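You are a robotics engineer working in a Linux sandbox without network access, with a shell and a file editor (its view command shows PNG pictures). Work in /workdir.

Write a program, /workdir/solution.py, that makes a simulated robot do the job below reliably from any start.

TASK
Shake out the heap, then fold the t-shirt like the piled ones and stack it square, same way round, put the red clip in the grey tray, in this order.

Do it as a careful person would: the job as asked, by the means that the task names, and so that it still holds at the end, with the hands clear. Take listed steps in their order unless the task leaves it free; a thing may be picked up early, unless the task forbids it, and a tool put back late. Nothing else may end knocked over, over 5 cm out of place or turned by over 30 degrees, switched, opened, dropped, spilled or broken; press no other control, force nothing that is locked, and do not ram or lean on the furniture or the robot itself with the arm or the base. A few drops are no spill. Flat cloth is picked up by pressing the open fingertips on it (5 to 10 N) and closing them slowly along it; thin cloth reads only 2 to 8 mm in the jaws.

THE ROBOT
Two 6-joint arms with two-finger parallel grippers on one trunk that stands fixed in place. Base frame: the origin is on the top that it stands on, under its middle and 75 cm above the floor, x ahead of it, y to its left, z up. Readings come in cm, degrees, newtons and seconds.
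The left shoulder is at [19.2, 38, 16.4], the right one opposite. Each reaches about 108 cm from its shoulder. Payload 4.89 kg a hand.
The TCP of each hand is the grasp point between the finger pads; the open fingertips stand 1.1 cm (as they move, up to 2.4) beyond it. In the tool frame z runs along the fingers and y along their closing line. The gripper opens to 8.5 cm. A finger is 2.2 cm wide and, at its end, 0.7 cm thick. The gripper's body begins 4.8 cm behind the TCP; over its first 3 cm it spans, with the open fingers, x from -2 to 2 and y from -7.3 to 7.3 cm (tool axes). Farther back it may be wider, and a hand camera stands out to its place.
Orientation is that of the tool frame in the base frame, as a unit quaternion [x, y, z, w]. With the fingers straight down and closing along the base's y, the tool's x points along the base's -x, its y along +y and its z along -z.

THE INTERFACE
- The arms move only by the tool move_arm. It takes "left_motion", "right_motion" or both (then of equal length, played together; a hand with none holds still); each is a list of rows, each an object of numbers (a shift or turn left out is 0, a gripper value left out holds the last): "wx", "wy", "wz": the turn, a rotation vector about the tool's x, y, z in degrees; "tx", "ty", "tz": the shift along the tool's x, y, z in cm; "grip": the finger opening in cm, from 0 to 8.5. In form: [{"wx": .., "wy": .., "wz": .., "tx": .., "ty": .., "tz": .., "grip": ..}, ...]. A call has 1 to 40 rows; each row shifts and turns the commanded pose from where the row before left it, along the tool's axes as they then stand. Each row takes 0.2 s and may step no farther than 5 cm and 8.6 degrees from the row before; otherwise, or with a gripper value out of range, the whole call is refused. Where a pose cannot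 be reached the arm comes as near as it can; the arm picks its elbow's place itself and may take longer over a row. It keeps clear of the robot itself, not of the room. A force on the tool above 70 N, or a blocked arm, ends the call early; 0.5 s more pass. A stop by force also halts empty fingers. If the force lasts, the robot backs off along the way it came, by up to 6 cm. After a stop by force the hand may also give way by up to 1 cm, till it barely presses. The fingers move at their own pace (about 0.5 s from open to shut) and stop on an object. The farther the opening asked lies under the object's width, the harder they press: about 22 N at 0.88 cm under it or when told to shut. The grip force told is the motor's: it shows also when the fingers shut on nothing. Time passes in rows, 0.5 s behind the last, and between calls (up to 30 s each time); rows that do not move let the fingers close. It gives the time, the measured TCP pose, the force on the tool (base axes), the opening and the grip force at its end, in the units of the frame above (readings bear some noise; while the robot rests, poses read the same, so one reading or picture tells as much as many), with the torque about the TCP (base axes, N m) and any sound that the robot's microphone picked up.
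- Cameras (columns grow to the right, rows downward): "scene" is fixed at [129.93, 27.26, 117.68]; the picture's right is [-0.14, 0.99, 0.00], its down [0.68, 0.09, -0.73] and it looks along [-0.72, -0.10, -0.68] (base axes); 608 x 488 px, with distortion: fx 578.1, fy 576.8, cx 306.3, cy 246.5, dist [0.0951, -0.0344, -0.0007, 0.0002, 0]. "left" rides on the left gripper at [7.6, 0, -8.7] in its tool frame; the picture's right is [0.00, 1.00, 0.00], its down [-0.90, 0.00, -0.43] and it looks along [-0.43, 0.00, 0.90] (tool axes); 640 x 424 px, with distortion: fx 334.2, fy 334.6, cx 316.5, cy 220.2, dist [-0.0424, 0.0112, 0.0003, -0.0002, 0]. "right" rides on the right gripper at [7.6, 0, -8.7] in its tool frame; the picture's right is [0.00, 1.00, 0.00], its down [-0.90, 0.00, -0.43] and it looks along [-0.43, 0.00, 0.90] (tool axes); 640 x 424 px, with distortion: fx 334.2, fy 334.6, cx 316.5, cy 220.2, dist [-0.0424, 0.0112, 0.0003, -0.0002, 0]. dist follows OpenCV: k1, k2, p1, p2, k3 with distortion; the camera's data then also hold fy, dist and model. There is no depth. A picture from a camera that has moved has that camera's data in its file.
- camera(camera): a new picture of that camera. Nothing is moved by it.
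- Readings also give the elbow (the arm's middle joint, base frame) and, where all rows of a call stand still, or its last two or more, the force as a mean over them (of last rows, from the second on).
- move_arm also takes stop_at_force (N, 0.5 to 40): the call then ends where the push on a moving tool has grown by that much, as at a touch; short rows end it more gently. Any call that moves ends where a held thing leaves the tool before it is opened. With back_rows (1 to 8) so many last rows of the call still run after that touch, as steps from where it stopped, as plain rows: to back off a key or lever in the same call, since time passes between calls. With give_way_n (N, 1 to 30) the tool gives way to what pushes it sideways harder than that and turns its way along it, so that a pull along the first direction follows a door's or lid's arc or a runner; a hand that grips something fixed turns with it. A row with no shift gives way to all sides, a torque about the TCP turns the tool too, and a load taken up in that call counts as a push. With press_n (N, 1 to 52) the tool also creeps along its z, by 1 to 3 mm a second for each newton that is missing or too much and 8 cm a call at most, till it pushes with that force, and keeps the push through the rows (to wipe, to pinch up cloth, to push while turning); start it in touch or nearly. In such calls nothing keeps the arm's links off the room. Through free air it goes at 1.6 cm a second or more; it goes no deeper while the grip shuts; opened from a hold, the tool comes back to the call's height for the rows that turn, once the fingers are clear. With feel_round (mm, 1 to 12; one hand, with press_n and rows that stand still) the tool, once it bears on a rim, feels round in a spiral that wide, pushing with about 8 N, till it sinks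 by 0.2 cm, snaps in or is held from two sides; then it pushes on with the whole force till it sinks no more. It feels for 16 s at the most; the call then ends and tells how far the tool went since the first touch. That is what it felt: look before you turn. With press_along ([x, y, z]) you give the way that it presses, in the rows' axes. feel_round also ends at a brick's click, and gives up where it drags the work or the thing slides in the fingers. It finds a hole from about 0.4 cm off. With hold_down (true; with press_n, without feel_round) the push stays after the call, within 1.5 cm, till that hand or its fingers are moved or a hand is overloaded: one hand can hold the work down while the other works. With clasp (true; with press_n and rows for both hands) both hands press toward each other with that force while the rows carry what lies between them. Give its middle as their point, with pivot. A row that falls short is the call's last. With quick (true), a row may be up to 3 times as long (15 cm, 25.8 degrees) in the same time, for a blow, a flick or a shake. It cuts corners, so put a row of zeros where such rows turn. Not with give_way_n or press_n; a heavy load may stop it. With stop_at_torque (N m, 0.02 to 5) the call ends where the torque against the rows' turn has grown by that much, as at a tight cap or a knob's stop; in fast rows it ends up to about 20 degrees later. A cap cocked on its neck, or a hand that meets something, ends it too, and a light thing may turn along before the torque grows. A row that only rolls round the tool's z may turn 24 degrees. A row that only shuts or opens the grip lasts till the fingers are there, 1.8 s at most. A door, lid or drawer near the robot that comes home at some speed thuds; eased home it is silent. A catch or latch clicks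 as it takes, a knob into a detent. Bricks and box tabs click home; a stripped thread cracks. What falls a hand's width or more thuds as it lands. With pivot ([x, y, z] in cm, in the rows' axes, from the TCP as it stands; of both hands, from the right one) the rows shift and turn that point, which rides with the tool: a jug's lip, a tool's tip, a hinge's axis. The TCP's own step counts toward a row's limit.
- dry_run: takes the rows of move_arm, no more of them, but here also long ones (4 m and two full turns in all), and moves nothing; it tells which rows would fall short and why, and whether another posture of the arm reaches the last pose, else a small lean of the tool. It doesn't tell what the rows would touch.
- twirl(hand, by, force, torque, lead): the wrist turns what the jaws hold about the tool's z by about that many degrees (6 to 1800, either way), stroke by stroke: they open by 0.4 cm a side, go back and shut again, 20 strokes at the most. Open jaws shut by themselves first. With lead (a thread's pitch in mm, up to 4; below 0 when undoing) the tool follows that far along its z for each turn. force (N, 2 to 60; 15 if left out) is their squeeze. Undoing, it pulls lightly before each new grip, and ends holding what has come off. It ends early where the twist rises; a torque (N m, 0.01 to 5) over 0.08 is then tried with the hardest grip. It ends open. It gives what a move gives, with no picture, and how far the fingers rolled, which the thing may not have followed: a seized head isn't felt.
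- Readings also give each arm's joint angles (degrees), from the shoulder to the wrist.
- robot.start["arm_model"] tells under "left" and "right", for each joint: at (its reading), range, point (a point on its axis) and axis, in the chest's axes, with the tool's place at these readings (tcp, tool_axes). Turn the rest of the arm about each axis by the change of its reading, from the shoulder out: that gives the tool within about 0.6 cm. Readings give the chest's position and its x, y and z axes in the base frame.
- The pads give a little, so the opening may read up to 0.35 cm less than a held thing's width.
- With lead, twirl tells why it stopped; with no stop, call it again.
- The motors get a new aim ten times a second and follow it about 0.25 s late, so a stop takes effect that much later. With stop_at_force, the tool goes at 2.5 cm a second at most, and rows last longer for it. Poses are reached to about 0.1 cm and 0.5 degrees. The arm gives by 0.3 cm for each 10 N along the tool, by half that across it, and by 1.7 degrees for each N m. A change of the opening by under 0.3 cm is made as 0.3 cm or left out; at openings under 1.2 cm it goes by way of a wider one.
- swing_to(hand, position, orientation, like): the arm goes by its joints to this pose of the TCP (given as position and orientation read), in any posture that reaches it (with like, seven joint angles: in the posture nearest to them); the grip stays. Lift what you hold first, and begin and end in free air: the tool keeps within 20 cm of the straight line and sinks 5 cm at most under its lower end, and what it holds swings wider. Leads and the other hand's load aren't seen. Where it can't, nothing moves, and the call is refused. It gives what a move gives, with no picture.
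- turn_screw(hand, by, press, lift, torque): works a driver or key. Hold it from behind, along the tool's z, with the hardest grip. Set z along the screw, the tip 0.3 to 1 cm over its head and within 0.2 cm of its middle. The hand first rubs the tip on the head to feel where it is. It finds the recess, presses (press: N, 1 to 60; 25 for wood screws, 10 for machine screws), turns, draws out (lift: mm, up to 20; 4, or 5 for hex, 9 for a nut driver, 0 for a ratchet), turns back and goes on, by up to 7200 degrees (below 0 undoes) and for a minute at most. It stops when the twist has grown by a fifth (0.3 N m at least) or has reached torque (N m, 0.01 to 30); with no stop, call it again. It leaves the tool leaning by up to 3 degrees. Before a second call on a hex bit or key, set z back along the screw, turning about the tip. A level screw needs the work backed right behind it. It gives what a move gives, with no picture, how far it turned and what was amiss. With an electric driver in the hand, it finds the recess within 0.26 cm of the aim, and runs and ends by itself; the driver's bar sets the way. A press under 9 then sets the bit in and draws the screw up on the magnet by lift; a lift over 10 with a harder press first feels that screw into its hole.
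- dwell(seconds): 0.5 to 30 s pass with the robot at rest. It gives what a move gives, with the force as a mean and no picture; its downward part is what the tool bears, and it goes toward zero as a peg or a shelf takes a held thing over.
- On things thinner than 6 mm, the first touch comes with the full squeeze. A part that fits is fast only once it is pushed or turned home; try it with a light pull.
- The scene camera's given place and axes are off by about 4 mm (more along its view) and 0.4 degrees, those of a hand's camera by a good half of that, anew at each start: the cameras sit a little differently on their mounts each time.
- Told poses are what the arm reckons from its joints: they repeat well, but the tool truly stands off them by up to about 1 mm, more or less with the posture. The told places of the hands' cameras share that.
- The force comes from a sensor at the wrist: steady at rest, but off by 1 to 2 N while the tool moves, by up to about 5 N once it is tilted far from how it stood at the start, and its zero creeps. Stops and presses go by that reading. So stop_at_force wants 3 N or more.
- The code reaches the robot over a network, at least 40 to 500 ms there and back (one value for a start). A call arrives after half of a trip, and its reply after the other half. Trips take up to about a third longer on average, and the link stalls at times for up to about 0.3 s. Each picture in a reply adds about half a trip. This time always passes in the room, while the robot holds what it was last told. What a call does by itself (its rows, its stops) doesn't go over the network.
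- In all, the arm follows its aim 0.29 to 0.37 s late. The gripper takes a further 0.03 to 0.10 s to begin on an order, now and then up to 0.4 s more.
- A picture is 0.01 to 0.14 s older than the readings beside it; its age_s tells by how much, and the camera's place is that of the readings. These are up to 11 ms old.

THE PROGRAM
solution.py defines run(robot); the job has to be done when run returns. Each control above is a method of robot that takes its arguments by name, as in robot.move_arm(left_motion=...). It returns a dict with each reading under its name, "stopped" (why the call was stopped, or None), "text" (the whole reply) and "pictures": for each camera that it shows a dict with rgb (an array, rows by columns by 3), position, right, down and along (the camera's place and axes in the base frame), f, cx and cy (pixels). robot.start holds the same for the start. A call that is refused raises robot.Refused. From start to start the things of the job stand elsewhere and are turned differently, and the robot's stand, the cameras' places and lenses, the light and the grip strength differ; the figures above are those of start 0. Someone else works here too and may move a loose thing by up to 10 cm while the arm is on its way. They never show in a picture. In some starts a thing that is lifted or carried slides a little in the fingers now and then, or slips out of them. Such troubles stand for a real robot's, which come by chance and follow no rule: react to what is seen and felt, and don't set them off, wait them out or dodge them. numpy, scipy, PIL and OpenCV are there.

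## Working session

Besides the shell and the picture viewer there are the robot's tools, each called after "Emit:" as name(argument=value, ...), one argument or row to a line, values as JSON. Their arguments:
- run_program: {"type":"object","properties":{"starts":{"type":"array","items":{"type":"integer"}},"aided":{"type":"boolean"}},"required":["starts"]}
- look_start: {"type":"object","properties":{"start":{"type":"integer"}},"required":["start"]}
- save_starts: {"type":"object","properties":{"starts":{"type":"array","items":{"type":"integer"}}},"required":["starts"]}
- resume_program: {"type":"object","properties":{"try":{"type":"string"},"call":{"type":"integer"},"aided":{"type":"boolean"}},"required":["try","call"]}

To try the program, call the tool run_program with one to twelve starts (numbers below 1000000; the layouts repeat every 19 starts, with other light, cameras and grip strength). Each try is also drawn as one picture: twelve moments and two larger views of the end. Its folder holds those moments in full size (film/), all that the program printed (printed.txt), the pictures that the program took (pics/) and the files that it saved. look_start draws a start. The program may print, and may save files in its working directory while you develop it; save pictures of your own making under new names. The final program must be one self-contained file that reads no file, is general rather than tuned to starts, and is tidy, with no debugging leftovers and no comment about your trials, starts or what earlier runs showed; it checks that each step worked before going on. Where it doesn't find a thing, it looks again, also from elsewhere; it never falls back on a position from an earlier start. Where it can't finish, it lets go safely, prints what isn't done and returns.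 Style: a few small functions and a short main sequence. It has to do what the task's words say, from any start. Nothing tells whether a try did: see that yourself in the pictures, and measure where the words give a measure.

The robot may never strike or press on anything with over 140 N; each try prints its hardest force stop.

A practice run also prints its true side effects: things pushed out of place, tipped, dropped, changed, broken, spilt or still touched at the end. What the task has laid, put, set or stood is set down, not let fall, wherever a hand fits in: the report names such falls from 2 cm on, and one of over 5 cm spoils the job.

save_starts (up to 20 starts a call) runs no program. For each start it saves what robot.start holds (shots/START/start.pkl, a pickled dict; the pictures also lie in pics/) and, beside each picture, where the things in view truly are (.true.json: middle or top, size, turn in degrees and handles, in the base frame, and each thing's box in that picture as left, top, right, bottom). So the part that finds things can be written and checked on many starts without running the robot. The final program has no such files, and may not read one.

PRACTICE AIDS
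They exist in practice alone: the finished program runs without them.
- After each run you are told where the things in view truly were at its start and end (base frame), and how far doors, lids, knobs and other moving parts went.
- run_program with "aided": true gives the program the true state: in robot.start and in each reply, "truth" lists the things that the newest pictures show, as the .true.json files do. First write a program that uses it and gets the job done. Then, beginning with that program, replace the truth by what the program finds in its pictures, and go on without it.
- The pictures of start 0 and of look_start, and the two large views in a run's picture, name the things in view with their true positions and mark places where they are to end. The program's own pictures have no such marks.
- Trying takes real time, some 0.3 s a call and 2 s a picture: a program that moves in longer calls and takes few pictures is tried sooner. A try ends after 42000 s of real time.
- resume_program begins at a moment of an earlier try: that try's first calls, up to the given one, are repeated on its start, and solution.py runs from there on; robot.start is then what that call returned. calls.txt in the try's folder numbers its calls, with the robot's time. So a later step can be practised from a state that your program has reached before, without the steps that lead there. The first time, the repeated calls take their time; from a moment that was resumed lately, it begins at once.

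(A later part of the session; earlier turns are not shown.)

```bash
cd /workdir; ls dev; wc -l dev/*.py solution.py; cat dev/build.sh
```

```text
build.sh
clip.py
coll.py
core.py
crop.py
debug.py
exp.py
find.py
fold.py
grip.py
kin.py
layouts.py
lib.py
lib_old.py
main.py
mk.sh
mont.py
off.py
orth.py
see.sh
spread.py
survey.py
t1.py
t2.py
truth030.py
    62 dev/clip.py
    47 dev/coll.py
   224 dev/core.py
    13 dev/crop.py
    31 dev/debug.py
    28 dev/exp.py
   173 dev/find.py
    89 dev/fold.py
    57 dev/grip.py
    27 dev/kin.py
    25 dev/layouts.py
   261 dev/lib.py
   261 dev/lib_old.py
    38 dev/main.py
    15 dev/mont.py
     8 dev/off.py
    17 dev/orth.py
   205 dev/spread.py
    67 dev/survey.py
    10 dev/t1.py
    16 dev/t2.py
     3 dev/truth030.py
   946 solution.py
  2623 total
#!/bin/bash
# build.sh [body file or -]: whole program with logging; an optional body overrides run()
cd /workdir/dev; cat core.py find.py survey.py grip.py spread.py fold.py clip.py main.py debug.py "$@" > /workdir/solution.py; python3 -m pyflakes /workdir/solution.py 2>/dev/null | head; python3 -m py_compile /workdir/solution.py
```

```bash
cd /workdir/dev; cat core.py find.py
```

```text
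from contextlib import suppress
from typing import NamedTuple

import cv2
import numpy as np
from scipy import ndimage
from scipy.spatial.transform import Rotation as Rot
from scipy.stats import theilslopes

HANDS = ('left', 'right')
SIDE = {'left': 1, 'right': -1}
OTHER = {'left': 'right', 'right': 'left'}
BASE = {'left': np.array([6.0, 42.0]), 'right': np.array([6.0, -42.0])}
DOWN = Rot.from_quat([0, 1, 0, 0])
TIP = 2.47                      # shut fingertips beyond the TCP
EYE = np.array([7.6, 0, -8.7])  # hand camera in the tool frame
EYE_TILT = 25.5
HEM_X = 10.7                    # nearest to the robot that both hands can work on the hem
LENGTH = 43.2                   # of the shirt, from hem to collar
ATTEMPTS = 1


class Trouble(Exception):
    """A step did not work."""


def unit(deg):
    return np.array([np.cos(np.radians(deg)), np.sin(np.radians(deg))])


def heading(v):
    return float(np.degrees(np.arctan2(v[1], v[0])))


def norm(v):
    return float(np.linalg.norm(v))


# ---------------------------------------------------------------- arms

def pose(xy, z, yaw, lean=(0, 0), grip=np.nan):
    """Fingertip place, yaw, the way the fingers point off the vertical (degrees), opening."""
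    return np.array([xy[0], xy[1], z, yaw, lean[0], lean[1], grip], float)


def rotation(q):
    return Rot.from_rotvec([q[5], -q[4], 0], degrees=True) * Rot.from_euler('z', q[3], degrees=True) * DOWN


def tool(q):
    R = rotation(q)
    return q[:3] - R.apply([0, 0, TIP]), R


def touching(xy, z, yaw, lean, grip):
    """The pose in which the lowest corner of the fingertips is at height z."""
    q = pose(xy, 0, yaw, lean, grip)
    short = TIP - np.interp(grip, [2, 3, 4, 5, 7, 8.5], [2.47, 2.42, 2.3, 2.14, 1.68, 1.13])
    corners = [(i * 1.1, j * (grip / 2 + 0.7), -short) for i in (-1, 1) for j in (-1, 1)]
    q[2] = z - rotation(q).apply(corners)[:, 2].min()
    return q


def overhead(xy, z, yaw=0, tilt=0):
    """The pose in which the hand camera looks down from (xy, z), tilted toward the yaw."""
    q = pose(xy, z, yaw, (tilt - EYE_TILT) * unit(yaw), 8.5)
    q[:3] += rotation(q).apply([0, 0, TIP] - EYE)
    return q


def pair(middle, z, angle, half, ahead=0, aside=0, inward=4):
    """Both hands side by side, facing the angle, their jaws closing along it."""
    u, v = unit(angle), unit(angle + 90)
    return {h: pose(middle + SIDE[h] * half * v, z, angle - 90 * SIDE[h], ahead * u + (aside - SIDE[h] * inward) * v) for h in HANDS}


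def elbow_room(hand, q):
    """Below zero where the elbow would come near the wall behind, or the wrist near the shoulder."""
    p, R = tool(q)
    mirror = np.array([1, -SIDE[hand], 1])
    z = R.apply([0, 0, 1]) * mirror
    d = p * mirror - 24.2 * z - (6, -42, 16.4)
    r = np.hypot(d[0], d[1])
    if r < 14:
        return -1
    u = np.r_[unit(heading(d) - np.degrees(np.arcsin(13.3 / r))), 0]
    n = np.array([-u[1], u[0], 0])
    a = np.cross(z, n)
    w = d - 10 * a / norm(a)
    span = np.hypot(w @ u, w[2])
    if span < 17:
        return -1
    rise = np.arctan2(w[2], w @ u) + np.arccos(min(1, (42.5 ** 2 + span ** 2 - 39.2 ** 2) / (85 * span)))
    return 27.5 + 42.5 * np.cos(rise) * u[0] + min(-4 * n[0], 18 * n[0]) - 6.2 * abs(u[0])


def leaned(hand, q, deg):
    """The pose with the fingers pointing that much more toward the arm's base."""
    return q + np.r_[0, 0, 0, 0, deg * unit(heading(BASE[hand] - q[:2])), 0]


def lean_needed(hand, q):
    return next((deg for deg in range(0, 50, 2) if elbow_room(hand, leaned(hand, q, deg)) >= 0), 50)


def keep_clear(hand, path):
    """Leans the tool, smoothly, wherever the elbow needs room."""
    i = np.arange(len(path))
    need = (np.array([lean_needed(hand, q) for q in path]) - 5 * abs(i[:, None] - i)).max(1)
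    return [leaned(hand, q, deg) for q, deg in zip(path, need)]


def subdivide(paths, step, turn):
    """Splits the legs of the hands' paths, all at the same moments, into short rows."""
    out = {h: path[:1] for h, path in paths.items()}
    for k in range(1, len(next(iter(paths.values())))):
        legs = [(tool(path[k - 1]), tool(path[k]), path[k] - path[k - 1]) for path in paths.values()]
        n = max(max(norm(b[0] - a[0]) / step, (abs(d[3]) + norm(d[4:6])) / turn) for a, b, d in legs)
        n = max(1, int(np.ceil(n)))
        for h, path in paths.items():
            out[h] += [np.r_[path[k - 1][:6] + (path[k] - path[k - 1])[:6] * (i + 1) / n, path[k][6]] for i in range(n)]
    return out


def row(a, b, grip):
    shift = a[1].inv().apply(b[0] - a[0])
    turn = (a[1].inv() * b[1]).as_rotvec(degrees=True)
    out = dict(zip(('tx', 'ty', 'tz', 'wx', 'wy', 'wz'), map(float, np.r_[shift, turn])))
    return out if np.isnan(grip) else dict(out, grip=float(grip))


class Arms:
    def __init__(self, robot):
        self.robot, self.last = robot, robot.start
        self.aim = {h: self.measured(h) for h in HANDS}

    def measured(self, hand):
        R = Rot.from_quat(self.last[hand + '_orientation'])
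        z = R.apply([0, 0, 1])
        lean = np.degrees(np.arccos(np.clip(-z[2], -1, 1))) * unit(heading(z))
        x = (Rot.from_rotvec([-lean[1], lean[0], 0], degrees=True) * R).apply([-1, 0, 0])
        joints = self.last[hand + '_joint angles']
        near = SIDE[hand] * (joints[6] - joints[0])
        p = self.last[hand + '_position'] + TIP * z
        return pose(p, p[2], near + (heading(x) - near + 180) % 360 - 180, lean)

    def at(self, hand, by=(0, 0, 0), grip=np.nan):
        return np.r_[self.aim[hand][:3] + by, self.aim[hand][3:6], grip]

    def width(self, hand):
        return self.last[hand + '_width']

    def holds(self, hand):
        return 0.08 < self.width(hand) < 2.0

    def force(self, hand):
        return np.array(self.last[hand + '_wrist_force'], float)

    def go(self, step=4.6, turn=8.0, options=None, **ways):
        """Moves through the waypoints; both hands reach their k-th waypoints together."""
        ways = {h: [self.aim[h]] + (list(w) if np.ndim(w) == 2 else [w]) for h, w in ways.items()}
        count = max(map(len, ways.values()))
        paths = subdivide({h: w + w[-1:] * (count - len(w)) for h, w in ways.items()}, step, turn)
        paths = {h: path[:1] + keep_clear(h, path[1:]) for h, path in paths.items()}
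        self.play(subdivide(paths, step + 0.3, turn + 0.4), **(options or {}))

    def together(self, *pairs, **how):
        self.go(**{h: [p[h] for p in pairs] for h in HANDS}, **how)

    def play(self, paths, **options):
        rows = {h: [row(tool(a), tool(b), b[6]) for a, b in zip(path, path[1:])] for h, path in paths.items()}
        count = len(next(iter(rows.values())))
        for first in range(0, count, 40):
            self.last = self.robot.move_arm(**{h + '_motion': r[first:first + 40] for h, r in rows.items()}, **options)
            self.aim.update({h: path[min(first + 40, count)] for h, path in paths.items()})
            off = max(norm(self.measured(h)[:3] - self.aim[h][:3]) for h in paths)
            if self.last['stopped'] or 'out of reach' in self.last['text'] or off > 1.5:
                self.aim = {h: self.measured(h) for h in HANDS}
                if not (self.last['stopped'] and 'stop_at_force' in options):
                    raise Trouble(self.last['stopped'] or 'an arm fell short')
                return

    def look(self, camera):
        return Picture(self.robot.camera(camera=camera)['pictures'][camera])


# ---------------------------------------------------------------- pictures

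class Picture:
    def __init__(self, p):
        self.rgb, self.eye = p['rgb'], np.array(p['position'], float)
        self.axes = np.array([p['right'], p['down'], p['along']], float)
        self.K = np.array([[p['f'], 0, p['cx']], [0, p.get('fy', p['f']), p['cy']], [0, 0, 1]])
        self.dist = np.array(p.get('dist', np.zeros(5)), float)

    def project(self, points):
        c = (np.asarray(points, float) - self.eye) @ self.axes.T
        x, y = np.moveaxis(c[..., :2] / np.maximum(c[..., 2:], 1e-3), -1, 0)
        r2 = np.minimum(x * x + y * y, 2.0)
        k1, k2, p1, p2, k3 = self.dist
        g = 1 + r2 * (k1 + r2 * (k2 + r2 * k3))
        u = x * g + 2 * p1 * x * y + p2 * (r2 + 2 * x * x)
        v = y * g + p1 * (r2 + 2 * y * y) + 2 * p2 * x * y
        return np.stack([u, v], -1) * self.K.diagonal()[:2] + self.K[:2, 2]

    def rays(self, pixels):
        n = cv2.undistortPoints(np.asarray(pixels, float).reshape(-1, 1, 2), self.K, self.dist).reshape(-1, 2)
        d = np.c_[n, np.ones(len(n))] @ self.axes
        return d / np.linalg.norm(d, axis=1, keepdims=True)

    def on_plane(self, pixels, z):
        d = self.rays(pixels)
        return (self.eye + d * (z - self.eye[2]) / d[:, 2:])[:, :2]

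    def sample(self, xy, z):
        """The colours at a grid of places at height z."""
        uv = self.project(np.dstack([xy, np.full(xy.shape[:2], z)])).astype(np.float32)
        return cv2.remap(self.rgb, uv[..., 0], uv[..., 1], cv2.INTER_CUBIC)


def teal(rgb):
    r, g, b = np.moveaxis(cv2.GaussianBlur(rgb.astype(np.float32), (0, 0), 0.8), -1, 0)
    return (g - r > 0.2 * (g + r) + 2) & (b < 1.22 * g + 2) & (b > 0.6 * g)



def grid(xs, ys, cell):
    return np.dstack(np.meshgrid(np.arange(*xs, cell), np.arange(*ys, cell), indexing='ij'))


def blobs(mask, least):
    """The connected parts of a mask that have that many cells, largest first."""
    count, labels, stats, _ = cv2.connectedComponentsWithStats(cv2.morphologyEx(mask.astype(np.uint8), cv2.MORPH_OPEN, np.ones((3, 3))))
    return [labels == i for i in sorted(range(1, count), key=lambda i: -stats[i, 4]) if stats[i, 4] >= least]


class Box(NamedTuple):
    middle: np.ndarray
    angle: float
    length: float
    width: float
    top: float = 0.0

    def place(self, s, t):
        return self.middle + s * unit(self.angle) + t * unit(self.angle + 90)

    def distance(self, points):
        d = np.asarray(points) - self.middle
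        return np.hypot(np.maximum(abs(d @ unit(self.angle)) - self.length / 2, 0), np.maximum(abs(d @ unit(self.angle + 90)) - self.width / 2, 0))


def box_round(points):
    middle, (a, b), angle = cv2.minAreaRect(np.float32(points))
    return Box(np.array(middle), (angle + 90 * (b > a) + 90) % 180 - 90, max(a, b), min(a, b))


def garments(picture):
    """Each teal thing that the picture shows in full: its places on the table, and whether it is a folded one."""
    xy = grid((-5, 62), (-70, 95), 0.3)
    rgb = picture.sample(xy, 3.0)
    unseen = cv2.dilate((rgb.max(2) == 0).astype(np.uint8), np.ones((7, 7))) > 0
    for blob in blobs(teal(rgb), 80 / 0.3 ** 2):
        if not (blob & unseen).any():
            box = box_round(xy[blob])
            shade = cv2.GaussianBlur(rgb[..., 1].astype(np.float32), (0, 0), 1.5)[cv2.erode(blob.astype(np.uint8), np.ones((13, 13))) > 0]
            filled = blob.sum() * 0.3 ** 2 / (box.length * box.width)
            yield xy[blob], bool(filled > 0.84 and shade.size and shade.std() < 0.1 * shade.mean())


def pile_in(picture, near, top):
    """The top shirt of the pile, with its angle from the collar to the folded edge."""
    xy = grid((near[0] - 20, near[0] + 20), (near[1] - 20, near[1] + 20), 0.15)
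    found = blobs(teal(picture.sample(xy, top - 0.6)), 200 / 0.15 ** 2)
    if not found:
        return None
    points = xy[found[0]]
    box = box_round(points)
    for _ in range(2):
        s, t = (points - box.middle) @ unit(box.angle), (points - box.middle) @ unit(box.angle + 90)
        cuts = np.linspace(-0.3, 0.3, 9) * box.length
        lo, hi = np.array([(t[abs(s - c) < 0.4].min(), t[abs(s - c) < 0.4].max()) for c in cuts]).T
        slope, shift = np.polyfit(cuts, (lo + hi) / 2, 1)
        box = Box(box.place((s.max() + s.min()) / 2, shift), box.angle + np.degrees(np.arctan(slope)), np.ptp(s), np.median(hi - lo), top)

    def unevenness(sign):
        st = grid((box.length / 2 - 7, box.length / 2 - 1.5), (-5, 5), 0.2)
        shade = picture.sample(box.place(sign * st[..., :1], st[..., 1:]), top)[..., 1].astype(np.float32)
        shade = cv2.GaussianBlur(shade - shade.mean(1, keepdims=True), (0, 0), 2) / shade.mean()
        return (shade - shade.mean(0)).std()
    say('pile ends', round(unevenness(-1), 3), round(unevenness(1), 3))
    return box if unevenness(-1) > unevenness(1) else box._replace(angle=box.angle + 180)


def table_edge(picture):
    """How far ahead the table ends."""
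    xy = grid((34, 66), (picture.eye[1] - 16, picture.eye[1] + 16), 0.2)
    rgb = picture.sample(xy, 0)
    blue = np.ma.median(np.ma.array(rgb[..., 2] / (rgb[..., :2].mean(2) + 1), mask=teal(rgb)), 1)
    blue = blue.filled(blue[:10].mean() if blue[:10].count() else blue.min())
    step = np.convolve(blue, np.r_[np.ones(6), -np.ones(6)], 'valid')
    return float(xy[abs(step).argmax() + 6, 0, 0])


def clip_in(picture):
    xy = grid((picture.eye[0] - 35, picture.eye[0] + 20), (picture.eye[1] - 45, picture.eye[1] + 45), 0.1)
    r, g, b = np.moveaxis(cv2.GaussianBlur(picture.sample(xy, 2.0).astype(np.float32), (0, 0), 1), -1, 0)
    boxes = [box_round(xy[blob]) for blob in blobs((r > 1.9 * g + 4) & (r > 1.9 * b + 4), 500)]
    return next((box for box in boxes if 3 < box.length < 9 and 1.2 < box.width < 5), None)


def tray_in(picture, edge):
    """The grey square with a sharp rim on all four sides."""
    cell, half = 0.25, 4.7
    xy = grid((4, edge), (picture.eye[1] - 40, picture.eye[1] + 40), cell)
    rgb = cv2.GaussianBlur(picture.sample(xy, 3.2).astype(np.float32), (0, 0), 0.8) + 4
    blue = rgb[..., 2] / rgb[..., 0]
    grey = ((blue > 1.3 * np.median(blue[rgb.max(2) > 8])) & (abs(np.log(rgb[..., 1] / rgb[..., 0])) < 0.2)).astype(np.float32)
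    shade = np.log(rgb[..., 0])
    gx, gy = np.gradient(shade)
    k = grid((-8, 8.01), (-8, 8.01), cell)
    best = (0, None)
    for angle in range(0, 90, 3):
        def mean(image, where):
            return cv2.filter2D(image.astype(np.float32), -1, (where / where.sum()).astype(np.float32))
        sides = []
        for a in range(angle, angle + 360, 90):
            out, along = k @ unit(a), k @ unit(a + 90)
            rim = np.minimum(abs(gx * unit(a)[0] + gy * unit(a)[1]), 0.2)
            sides.append(mean(rim, (abs(out - half) < 0.5) & (abs(along) < half - 1)))
        inside = np.maximum(abs(k @ unit(angle)), abs(k @ unit(angle + 90)))
        score = np.min(sides, 0) * np.clip(mean(grey, inside < half) - 0.5 * mean(grey, abs(inside - half - 1.6) < 0.6), 0, 1)
        i = np.unravel_index(score.argmax(), score.shape)
        best = max(best, (score[i], Box(xy[i], angle, 2 * half + 0.6, 2 * half + 0.6)), key=lambda e: e[0])
    say('tray score', round(float(best[0]), 3))
    return best[1] if best[0] > 0.03 else None


def hidden_by(pile, picture, xy, z):
    """The places at height z that the picture shows the pile at."""
    on_top = picture.eye[:2] + (xy - picture.eye[:2]) * (picture.eye[2] - pile.top) / (picture.eye[2] - z)
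    return np.minimum(pile.distance(xy), pile.distance(on_top)) < 1.0


class Outline:
    """The shirt's shape on the table, with s along the angle and t to the left of it."""

    def __init__(self, picture, pile, origin, angle, z=0.4):
        self.origin, self.angle = np.array(origin, float), angle
        st = grid((-12, 55), (-34, 34), 0.2)
        xy = self.place(st[..., :1], st[..., 1:])
        found = blobs(teal(picture.sample(xy, z)) & ~hidden_by(pile, picture, xy, z), 150 / 0.2 ** 2)
        if not found:
            raise Trouble('the shirt is not where it was laid')
        self.s, self.t = st[found[0]].T
        self.area = len(self.s) * 0.2 ** 2

    def place(self, s, t):
        return self.origin + s * unit(self.angle) + t * unit(self.angle + 90)

    def side(self, s, sign):
        """How far the cloth reaches to one side at s."""
        return (sign * self.t[abs(self.s - s) < 0.5]).max(initial=-34)

    def start(self, t):
        """Where the cloth begins at t."""
        return self.s[abs(self.t - t) < 0.5].min(initial=55)


def squared(picture, pile, origin, angle, stretch, z=0.4):
    """The outline in the frame of its own middle line and near end."""
    for _ in range(2):
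        o = Outline(picture, pile, origin, angle, z)
        start = np.median([o.start(t) for t in (-6, -3, 0, 3, 6)])
        s = start + np.linspace(*stretch, 12)
        slope, shift = theilslopes([(o.side(v, 1) - o.side(v, -1)) / 2 for v in s], s, method='joint')[:2]
        origin, angle = o.place(start, shift + slope * start), angle + np.degrees(np.arctan(slope))
    return Outline(picture, pile, origin, angle, z)


def lowest_tip(pictures, top):
    """The point a little above the lowest tip of the cloth that hangs from top, from its silhouettes."""
    cell = 0.4
    cloud = np.stack(np.meshgrid(np.arange(-17, 17, cell), np.arange(-17, 17, cell), np.arange(-58, -10, cell), indexing='ij'), -1) + top
    inside = np.ones(cloud.shape[:3], bool)
    for picture in pictures:
        mask = cv2.dilate(cv2.morphologyEx(teal(picture.rgb).astype(np.uint8), cv2.MORPH_OPEN, np.ones((3, 3))), np.ones((5, 5)))
        u, v = np.round(picture.project(cloud[inside])).astype(int).T
        inside[inside] = np.pad(mask, 1)[np.clip(v + 1, 0, mask.shape[0] + 1), np.clip(u + 1, 0, mask.shape[1] + 1)]
    labels, count = ndimage.label(inside)
    if not count:
        raise Trouble('no cloth hangs from the hand')
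    points = cloud[labels == np.bincount(labels[inside]).argmax()]
    tip = points[points[:, 2].argmin()]
    for rise in (0.4, 1.2, 2.0):
        ring = points[(abs(points[:, 2] - points[:, 2].min() - rise) < 0.3) & (np.linalg.norm(points[:, :2] - tip[:2], axis=1) < 2)]
        tip = ring.mean(0) if len(ring) else tip
    return tip
```

```bash
cd /workdir/dev; cat survey.py grip.py spread.py
```

```text
# ---------------------------------------------------------------- the work place

class Room(NamedTuple):
    edge: float  # front edge of the table
    pile: Box
    lane: Box    # where the hem's middle is to lie, and the way to the collar


PARK = {'left': pose((38, 26), 25, -45), 'right': pose((38, -22), 22, 45)}


def view(arms, xy, z=62, hand='left'):
    """A picture from above, the other hand out of the way."""
    low = arms.aim[hand][2] < 20
    arms.go(**{hand: [PARK[hand]] * int(low) + [overhead(xy, z)], OTHER[hand]: PARK[OTHER[hand]]})
    return arms.look(hand)


def search(arms, find, what, *views):
    for args in views:
        found = find(view(arms, *args))
        if found is not None:
            return found
    raise Trouble(f'{what} was not found')


def measure_pile(arms, near, top):
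    views = [((max(near[0] + dx, 32), near[1] + dy), z, 'right') for dx, dy, z in ((4, 0, 48), (7, 4, 55), (7, -8, 55))]
    return search(arms, lambda p: pile_in(p, near, top), 'the pile', *views)


def feel_height(arms, xy):
    lean = (-25, 0)
    arms.go(right=touching(xy, 16, 0, lean, 0))
    arms.go(right=touching(xy, 0.5, 0, lean, 0), options={'stop_at_force': 3})
    top = arms.aim['right'][2] - touching(xy, 0, 0, lean, 0)[2]
    arms.go(right=arms.at('right', (3, 0, 16)))
    return top


def choose_lane(things):
    """The place for the spread shirt that keeps clearest of the things and of the left arm's base."""
    body = [(s, t) for s in range(0, 26, 2) for t in (-16.5, 16.5)]
    fingers = [(2, -20), (2, 20)] + [(s, t) for s in (28, 31, 34, 37) for t in (-27, -22, 22, 27)]
    s, t = np.array(body + fingers).T[..., None]

    def cost(lane):
        crowding = sum((np.maximum(2.5 - thing.distance(lane.place(s, t)), 0) ** 2).sum() for thing in things)
        return crowding + 2 * max(0, 18 - norm(lane.place(2, 16) - BASE['left'])) ** 2 + 0.2 * abs(lane.middle[1] - 7) + 0.1 * abs(lane.angle)
    return min((Box(np.array([HEM_X + 16 * max(0, np.sin(np.radians(a))) - 0.04 * abs(a), y]), a, 0, 0)
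                for y in np.arange(3, 16, 0.5) for a in range(-6, 13, 2)), key=cost)


def survey(arms):
    arms.go(**{h: np.r_[max(arms.aim[h][0], 38), np.clip(arms.aim[h][1], *span), 32, 0, 0, 0, np.nan]
               for h, span in (('left', (26, 58)), ('right', (-40, -22)))})
    picture = view(arms, (38, 32))
    edge = table_edge(picture)
    things = [box for box in (tray_in(picture, edge), clip_in(picture)) if box]
    near = search(arms, lambda p: next((xy.mean(0) for xy, folded in garments(p) if folded), None), 'the pile',
                  ((36, -22), 55, 'right'), ((40, -42), 60, 'right'), ((38, 10),), ((38, 50),))
    pile = measure_pile(arms, near, feel_height(arms, near))
    room = Room(edge, pile, choose_lane(things + [pile]))
    say('room', room)
    return room


# ---------------------------------------------------------------- taking and laying cloth

class Hold(NamedTuple):
    """A pinch: the inner finger's place, the way to the outer one, the tool's yaw and lean; and where it is carried."""
    spot: np.ndarray
    out: np.ndarray
    yaw: float
    lean: np.ndarray
    travel: np.ndarray = None
    z: float = 0.0

    def fingers(self, grip, z):
        return touching(self.spot + self.out * grip / 2, z, self.yaw, self.lean, grip)


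def level_hold(hand, spot, out, yaw, **carry):
    """A pinch with both fingertips on the table, leaning no more than the elbow needs."""
    holds = [Hold(spot, out, yaw, sign * deg * unit(yaw), **carry) for deg in range(0, 46, 2) for sign in (1, -1)]
    return next((k for k in holds if all(elbow_room(hand, k.fingers(4, z)) >= 0 for z in (0, 8))), holds[0])


def pinch(arms, holds, opening=4.0, height=0.0):
    """Presses the open fingertips on the cloth and draws the outer one to the inner one."""
    for attempt in range(3):
        arms.go(**{h: k.fingers(opening, height + 5) for h, k in holds.items()})
        free = {h: arms.force(h)[2] for h in holds}
        arms.go(**{h: [k.fingers(opening, height + z) for z in (2, 0.7, 0.1)] for h, k in holds.items()})
        sink = {h: np.clip((6 + 3 * attempt - arms.force(h)[2] + free[h]) / 30, 0, 0.5) for h in holds}
        arms.go(**{h: [k.fingers(opening * f, height + 0.1 - sink[h]) for f in (1, 0.75, 0.5, 0.25, 0, 0)] for h, k in holds.items()})
        holds = {h: k._replace(spot=k.spot - 0.7 * k.out) for h, k in holds.items() if not arms.holds(h)}
        if not holds:
            return
        arms.go(**{h: arms.at(h, (0, 0, 3), opening) for h in holds})
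    raise Trouble('the fingers did not get the cloth')


def check_held(arms, *hands):
    if not all(map(arms.holds, hands or HANDS)):
        raise Trouble('the cloth slipped out')


def let_go(arms, **away):
    """Opens and draws off, so that the held edge falls the way given."""
    steps = ((0.3, 0.2, 1.5), (0.8, 0.5, 3), (1.6, 1.2, 3), (3, 4, 3), (3, 8, 3))
    arms.go(**{h: [arms.at(h, (*(d * u), up), grip) for d, up, grip in steps] for h, u in away.items()})


def take_edge(arms, shirt, t_left, t_right, facing=None):
    """Pinches the near edge of the outline at two places and returns half their distance."""
    facing = shirt.angle if facing is None else facing
    holds = {h: level_hold(h, shirt.place(shirt.start(t) + 2.3, t), -unit(shirt.angle), facing - 90 * SIDE[h])
             for h, t in zip(HANDS, (t_left, t_right))}
    arms.go(**{h: [np.r_[PARK[h][:3], k.yaw, 0, 0, 4], k.fingers(4, 9)] for h, k in holds.items()})
    pinch(arms, holds)
    return norm(holds['left'].spot - holds['right'].spot) / 2


# ---------------------------------------------------------------- shaking out

def middle_y(room):
    return room.lane.place(28, 0)[1]


def hanger(room, hand):
    return pose((42, middle_y(room)), 68, -90 * SIDE[hand], (0, -45 * SIDE[hand]))


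def level(hand, xy, z, swing=0, back=0, grip=np.nan):
    """The hand nearly level, pointing at (xy, z) from its own side."""
    yaw = -SIDE[hand] * (90 + swing)
    return pose(xy - back * unit(yaw), z, yaw, (90 - EYE_TILT) * unit(yaw), grip)


def shirt_in(picture, pile):
    xy = grid((-5, 62), (-70, 95), 0.3)
    found = blobs(teal(picture.sample(xy, 3.0)) & ~hidden_by(pile, picture, xy, 3.0), 100 / 0.3 ** 2)
    if found:
        depth = cv2.distanceTransform(found[0].astype(np.uint8), cv2.DIST_L2, 5)
        return xy[depth > 0.9 * depth.max()].mean(0), found[0].sum() * 0.3 ** 2


def lift_heap(arms, room):
    """Takes the shirt anywhere with the left hand and hangs it up."""
    def find(picture):
        return shirt_in(picture, room.pile)
    for attempt in range(4):
        near = search(arms, find, 'the shirt', ((38, 28),), ((38, 0),), ((38, 55),))[0]
        xy, area = search(arms, find, 'the shirt', ((max(near[0] + 3, 36), min(near[1], 56)), 52), ((38, 28),))
        hold = Hold(xy - 2 * unit(45), unit(45), -45, np.array([0, np.clip(xy[1] - 45, 0, 22)]))
        arms.go(left=hold.fingers(4, 17))
        if area < 480 and attempt < 2:
            z = 5.5 - 3 * attempt
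            arms.go(left=[hold.fingers(4, z)] + [touching(xy, z - 0.1 * i, hold.yaw, hold.lean, grip) for i, grip in enumerate((3, 2, 1, 0, 0))])
        else:
            pinch(arms, {'left': hold}, height=0.2)
        arms.go(left=arms.at('left', (0, 0, 14)))
        if arms.holds('left'):
            top = hanger(room, 'left')
            arms.go(left=[pose(((xy[0] + 46) / 2, min(xy[1], 58)), 44, -70), pose((46, (xy[1] + top[1]) / 2), 56, -90), top],
                    right=[pose((46, -28), 32, 90), level('right', top[:2], 38, 40, 18, 7)])
            return check_held(arms, 'left')
    raise Trouble('the heap could not be taken')


def take_lowest(arms, hand, drop):
    """Takes the lowest tip of what the other hand holds; returns the length of cloth between the hands."""
    top = arms.aim[OTHER[hand]][:3]
    for _ in range(3):
        pictures = []
        for swing in (40, 20, 0):
            arms.go(**{hand: level(hand, top[:2], top[2] - drop, swing, 18, 7)})
            pictures.append(arms.look(hand))
        check_held(arms, OTHER[hand])
        tip = lowest_tip(pictures, top)
        say('tip', tip.round(1), round(norm(top - tip), 1))
        arms.go(**{hand: [level(hand, tip[:2], tip[2] + dz, 0, back, grip) for dz, back, grip in
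                          ((-5, 7, 5.5), (-5, -1.8, 5.5), (-0.8, -1.8, 5.5), (-0.7, -1.8, 3), (-0.6, -1.8, 0), (-0.5, -1.8, 0), (-0.4, -1.8, 0))]})
        if arms.holds(hand):
            return norm(top - tip)
        drop = top[2] - tip[2]
        arms.go(**{hand: level(hand, tip[:2], tip[2] - 5, 0, 8, 7)})
    raise Trouble('the hanging tip could not be taken')


def hand_over(arms, room, taker, length):
    """Raises the tip just taken; the other hand comes down beside it and lets go."""
    giver, low, high = OTHER[taker], arms.at(taker), hanger(room, taker)
    ways = {taker: [], giver: []}
    for f, a in ((0.25, 45), (0.6, 90), (1, 125)):
        ways[taker].append(low + (high - low) * f)
        ways[giver].append(np.r_[ways[taker][-1][:3] + max(0.75 * length, 14) * np.r_[0, SIDE[giver] * unit(a)[1], unit(a)[0]], hanger(room, giver)[3:]])
    arms.go(**ways)
    away = np.array([0, SIDE[giver], 1.0])
    arms.go(**{giver: [arms.at(giver, d * away, 7) for d in (0.3, 0.6, 0.9, 5)] + [arms.at(giver, (10, 8 * SIDE[giver], 0))]})
    check_held(arms, taker)


def take_two_ends(arms, room):
    """From the heap to two far ends of the shirt, held level; returns half their distance."""
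    lift_heap(arms, room)
    hand, length = 'right', take_lowest(arms, 'right', 32)
    for _ in range(3):
        hand_over(arms, room, hand, length)
        hand = OTHER[hand]
        length = take_lowest(arms, hand, 42)
        if length > 38:
            break
    start = {h: arms.at(h) for h in HANDS}
    end = pair(np.array([room.edge - 12, middle_y(room)]), 48, 0, length / 2, inward=25)
    ways = {h: [start[h] + (end[h] - start[h]) * f for f in (1 / 3, 2 / 3, 1)] for h in HANDS}
    for a, b in zip(*(ways[h][:2] for h in HANDS)):
        gap = (a - b)[:3] * (0.85 * length / norm((a - b)[:3]) - 1) / 2
        a[:3] += gap
        b[:3] -= gap
    arms.go(**ways)
    return length / 2


def shake(arms):
    arms.play({h: [arms.at(h, (0, 0, dz)) for dz in (0, -10, -10, 0, 0, -10, -10, 0, 0, 0)] for h in HANDS}, quick=True)
    check_held(arms)


def lay_forward(arms, room, half):
    """Shakes the shirt and lays it so that what hangs lowest lies nearest to the robot."""
    def at(back, z, inward):
        return pair(np.array([room.edge - back, middle_y(room)]), z, 0, half, inward=inward)
    arms.together(at(12, 48, 25))
    shake(arms)
    arms.together(at(30, 34, 10), at(30, 29, 10), at(4, 2, 10), step=3.5)
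    let_go(arms, **{h: np.array([0.3, 0.6 * SIDE[h]]) for h in HANDS})
    return Outline(view(arms, (38, middle_y(room))), room.pile, (10, middle_y(room)), 0)


def near_corners(shirt):
    """The two ends of the near edge."""
    near = shirt.s < shirt.s.min() + 9
    s, t = shirt.s[near], shirt.t[near]
    return [np.array([s[i], t[i]]) for i in ((t - s).argmax(), (-t - s).argmax())]


def take_hem(arms, shirt, facing=None):
    left, right = near_corners(shirt)
    if not 25 < norm(left - right) < 37:
        raise Trouble('the hem does not lie open')
    ends = (left[1] - 1.7, right[1] + 1.7)
    return take_edge(arms, shirt, *(ends if facing is None else ends[::-1]), facing) + 0.2


def find_hem(arms, room):
    """Ends with the hands on the two corners of the hem."""
    shirt = lay_forward(arms, room, take_two_ends(arms, room))
    left, right = near_corners(shirt)
    say('near corners', left, right, shirt.area)
    if norm(left - right) < 25:
        # a sleeve and the hem were held, and the other sleeve lies nearest: change to both sleeves
        tip = shirt.t[shirt.s < shirt.s.min() + 2].mean()
        ends = (tip, shirt.t.min() + 2.5) if tip > (shirt.t.max() + shirt.t.min()) / 2 else (shirt.t.max() - 2.5, tip)
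        half = min(take_edge(arms, shirt, *ends), 22)
        arms.go(**{h: arms.at(h, (0, 0, 15)) for h in HANDS})
        shirt = lay_forward(arms, room, half)
        say('near corners', *near_corners(shirt), shirt.area)
    return take_hem(arms, shirt)


def lay_by_hem(arms, room, half):
    """Shakes the shirt and draws it in over the table's edge, which smooths the sleeves and the collar."""
    lane = room.lane
    edge = (room.edge - lane.middle[0]) / unit(lane.angle)[0]

    def at(s, z):
        return pair(lane.place(s, 0), z, lane.angle, half, inward=0)
    arms.together(at(edge - 14, 25), at(edge - 9, 53))
    shake(arms)
    arms.together(at(edge + 7, 44), at(edge + 7, 25), at(edge - 2, 10), at(2.3, 3), at(2, 2))
    check_held(arms)
    let_go(arms, **{h: -0.6 * unit(lane.angle) for h in HANDS})
    arms.go(**{h: arms.at(h, (14, 0, 6)) for h in HANDS})
    return squared(view(arms, (38, middle_y(room))), room.pile, lane.middle, lane.angle, (3, 20))


def turn_round(arms, room, half):
    """Puts the hem down a quarter turn round, changes hands, and turns on."""
    x, y = room.edge - 17.5, middle_y(room)
    arms.together(pair(np.array([x, y]), 22, 0, half), *(pair(np.array([x + 2, y + 8 * a / 90]), 40, a, half) for a in (0, 30, 60, 90)))
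    arms.together(pair(np.array([x + 1, y + 12]), 20, 90, half), pair(np.array([x, y - 5]), 2, 90, half), step=3.5)
    let_go(arms, **{h: np.array([0, -0.6]) for h in HANDS})
    half = take_hem(arms, Outline(view(arms, (38, y)), room.pile, (x, y - 7), 90), facing=-90)
    arms.together(*(pair(np.array([x + 2, y - 5 + 5 * (a + 90) / 90]), z, a, half) for a, z in ((-90, 15), (-90, 36), (-60, 40), (-30, 40), (0, 40))))
    return half


def lies_flat(shirt, room):
    sides = [shirt.side(s, sign) for s in range(3, 23, 3) for sign in (1, -1)]
    say('flat?', shirt.origin.round(1), round(shirt.angle, 1), round(min(sides), 1), round(max(sides), 1), round(shirt.t.min(), 1), round(shirt.t.max(), 1), round(shirt.s.max(), 1), round(shirt.area))
    return (14 < min(sides) and max(sides) < 17.5 and min(shirt.t.max(), -shirt.t.min()) > 18.5
            and shirt.s.max() > min(40.5, room.edge - shirt.origin[0]))


def front_is_up(arms, room, shirt):
    y = shirt.place(40, 0)[1]
    arms.go(left=[pose((50, y + 14), 36, -90), overhead((room.edge + 17, y), 25, -170, 35)])
    picture = arms.look('left')
    arms.go(left=pose((46, y + 14), 28, -70))
    return TRUE_FRONT[0]


def spread_out(arms, room):
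    """From the heap to a shirt that lies flat, its back up and its hem toward the robot."""
    half = find_hem(arms, room)
    for _ in range(5):
        shirt = lay_by_hem(arms, room, half)
        flat = lies_flat(shirt, room)
        wrong_face = flat and front_is_up(arms, room, shirt)
        if flat and not wrong_face:
            return shirt
        half = take_hem(arms, shirt)
        if wrong_face:
            half = turn_round(arms, room, half)
    raise Trouble('the shirt did not come to lie flat')
```

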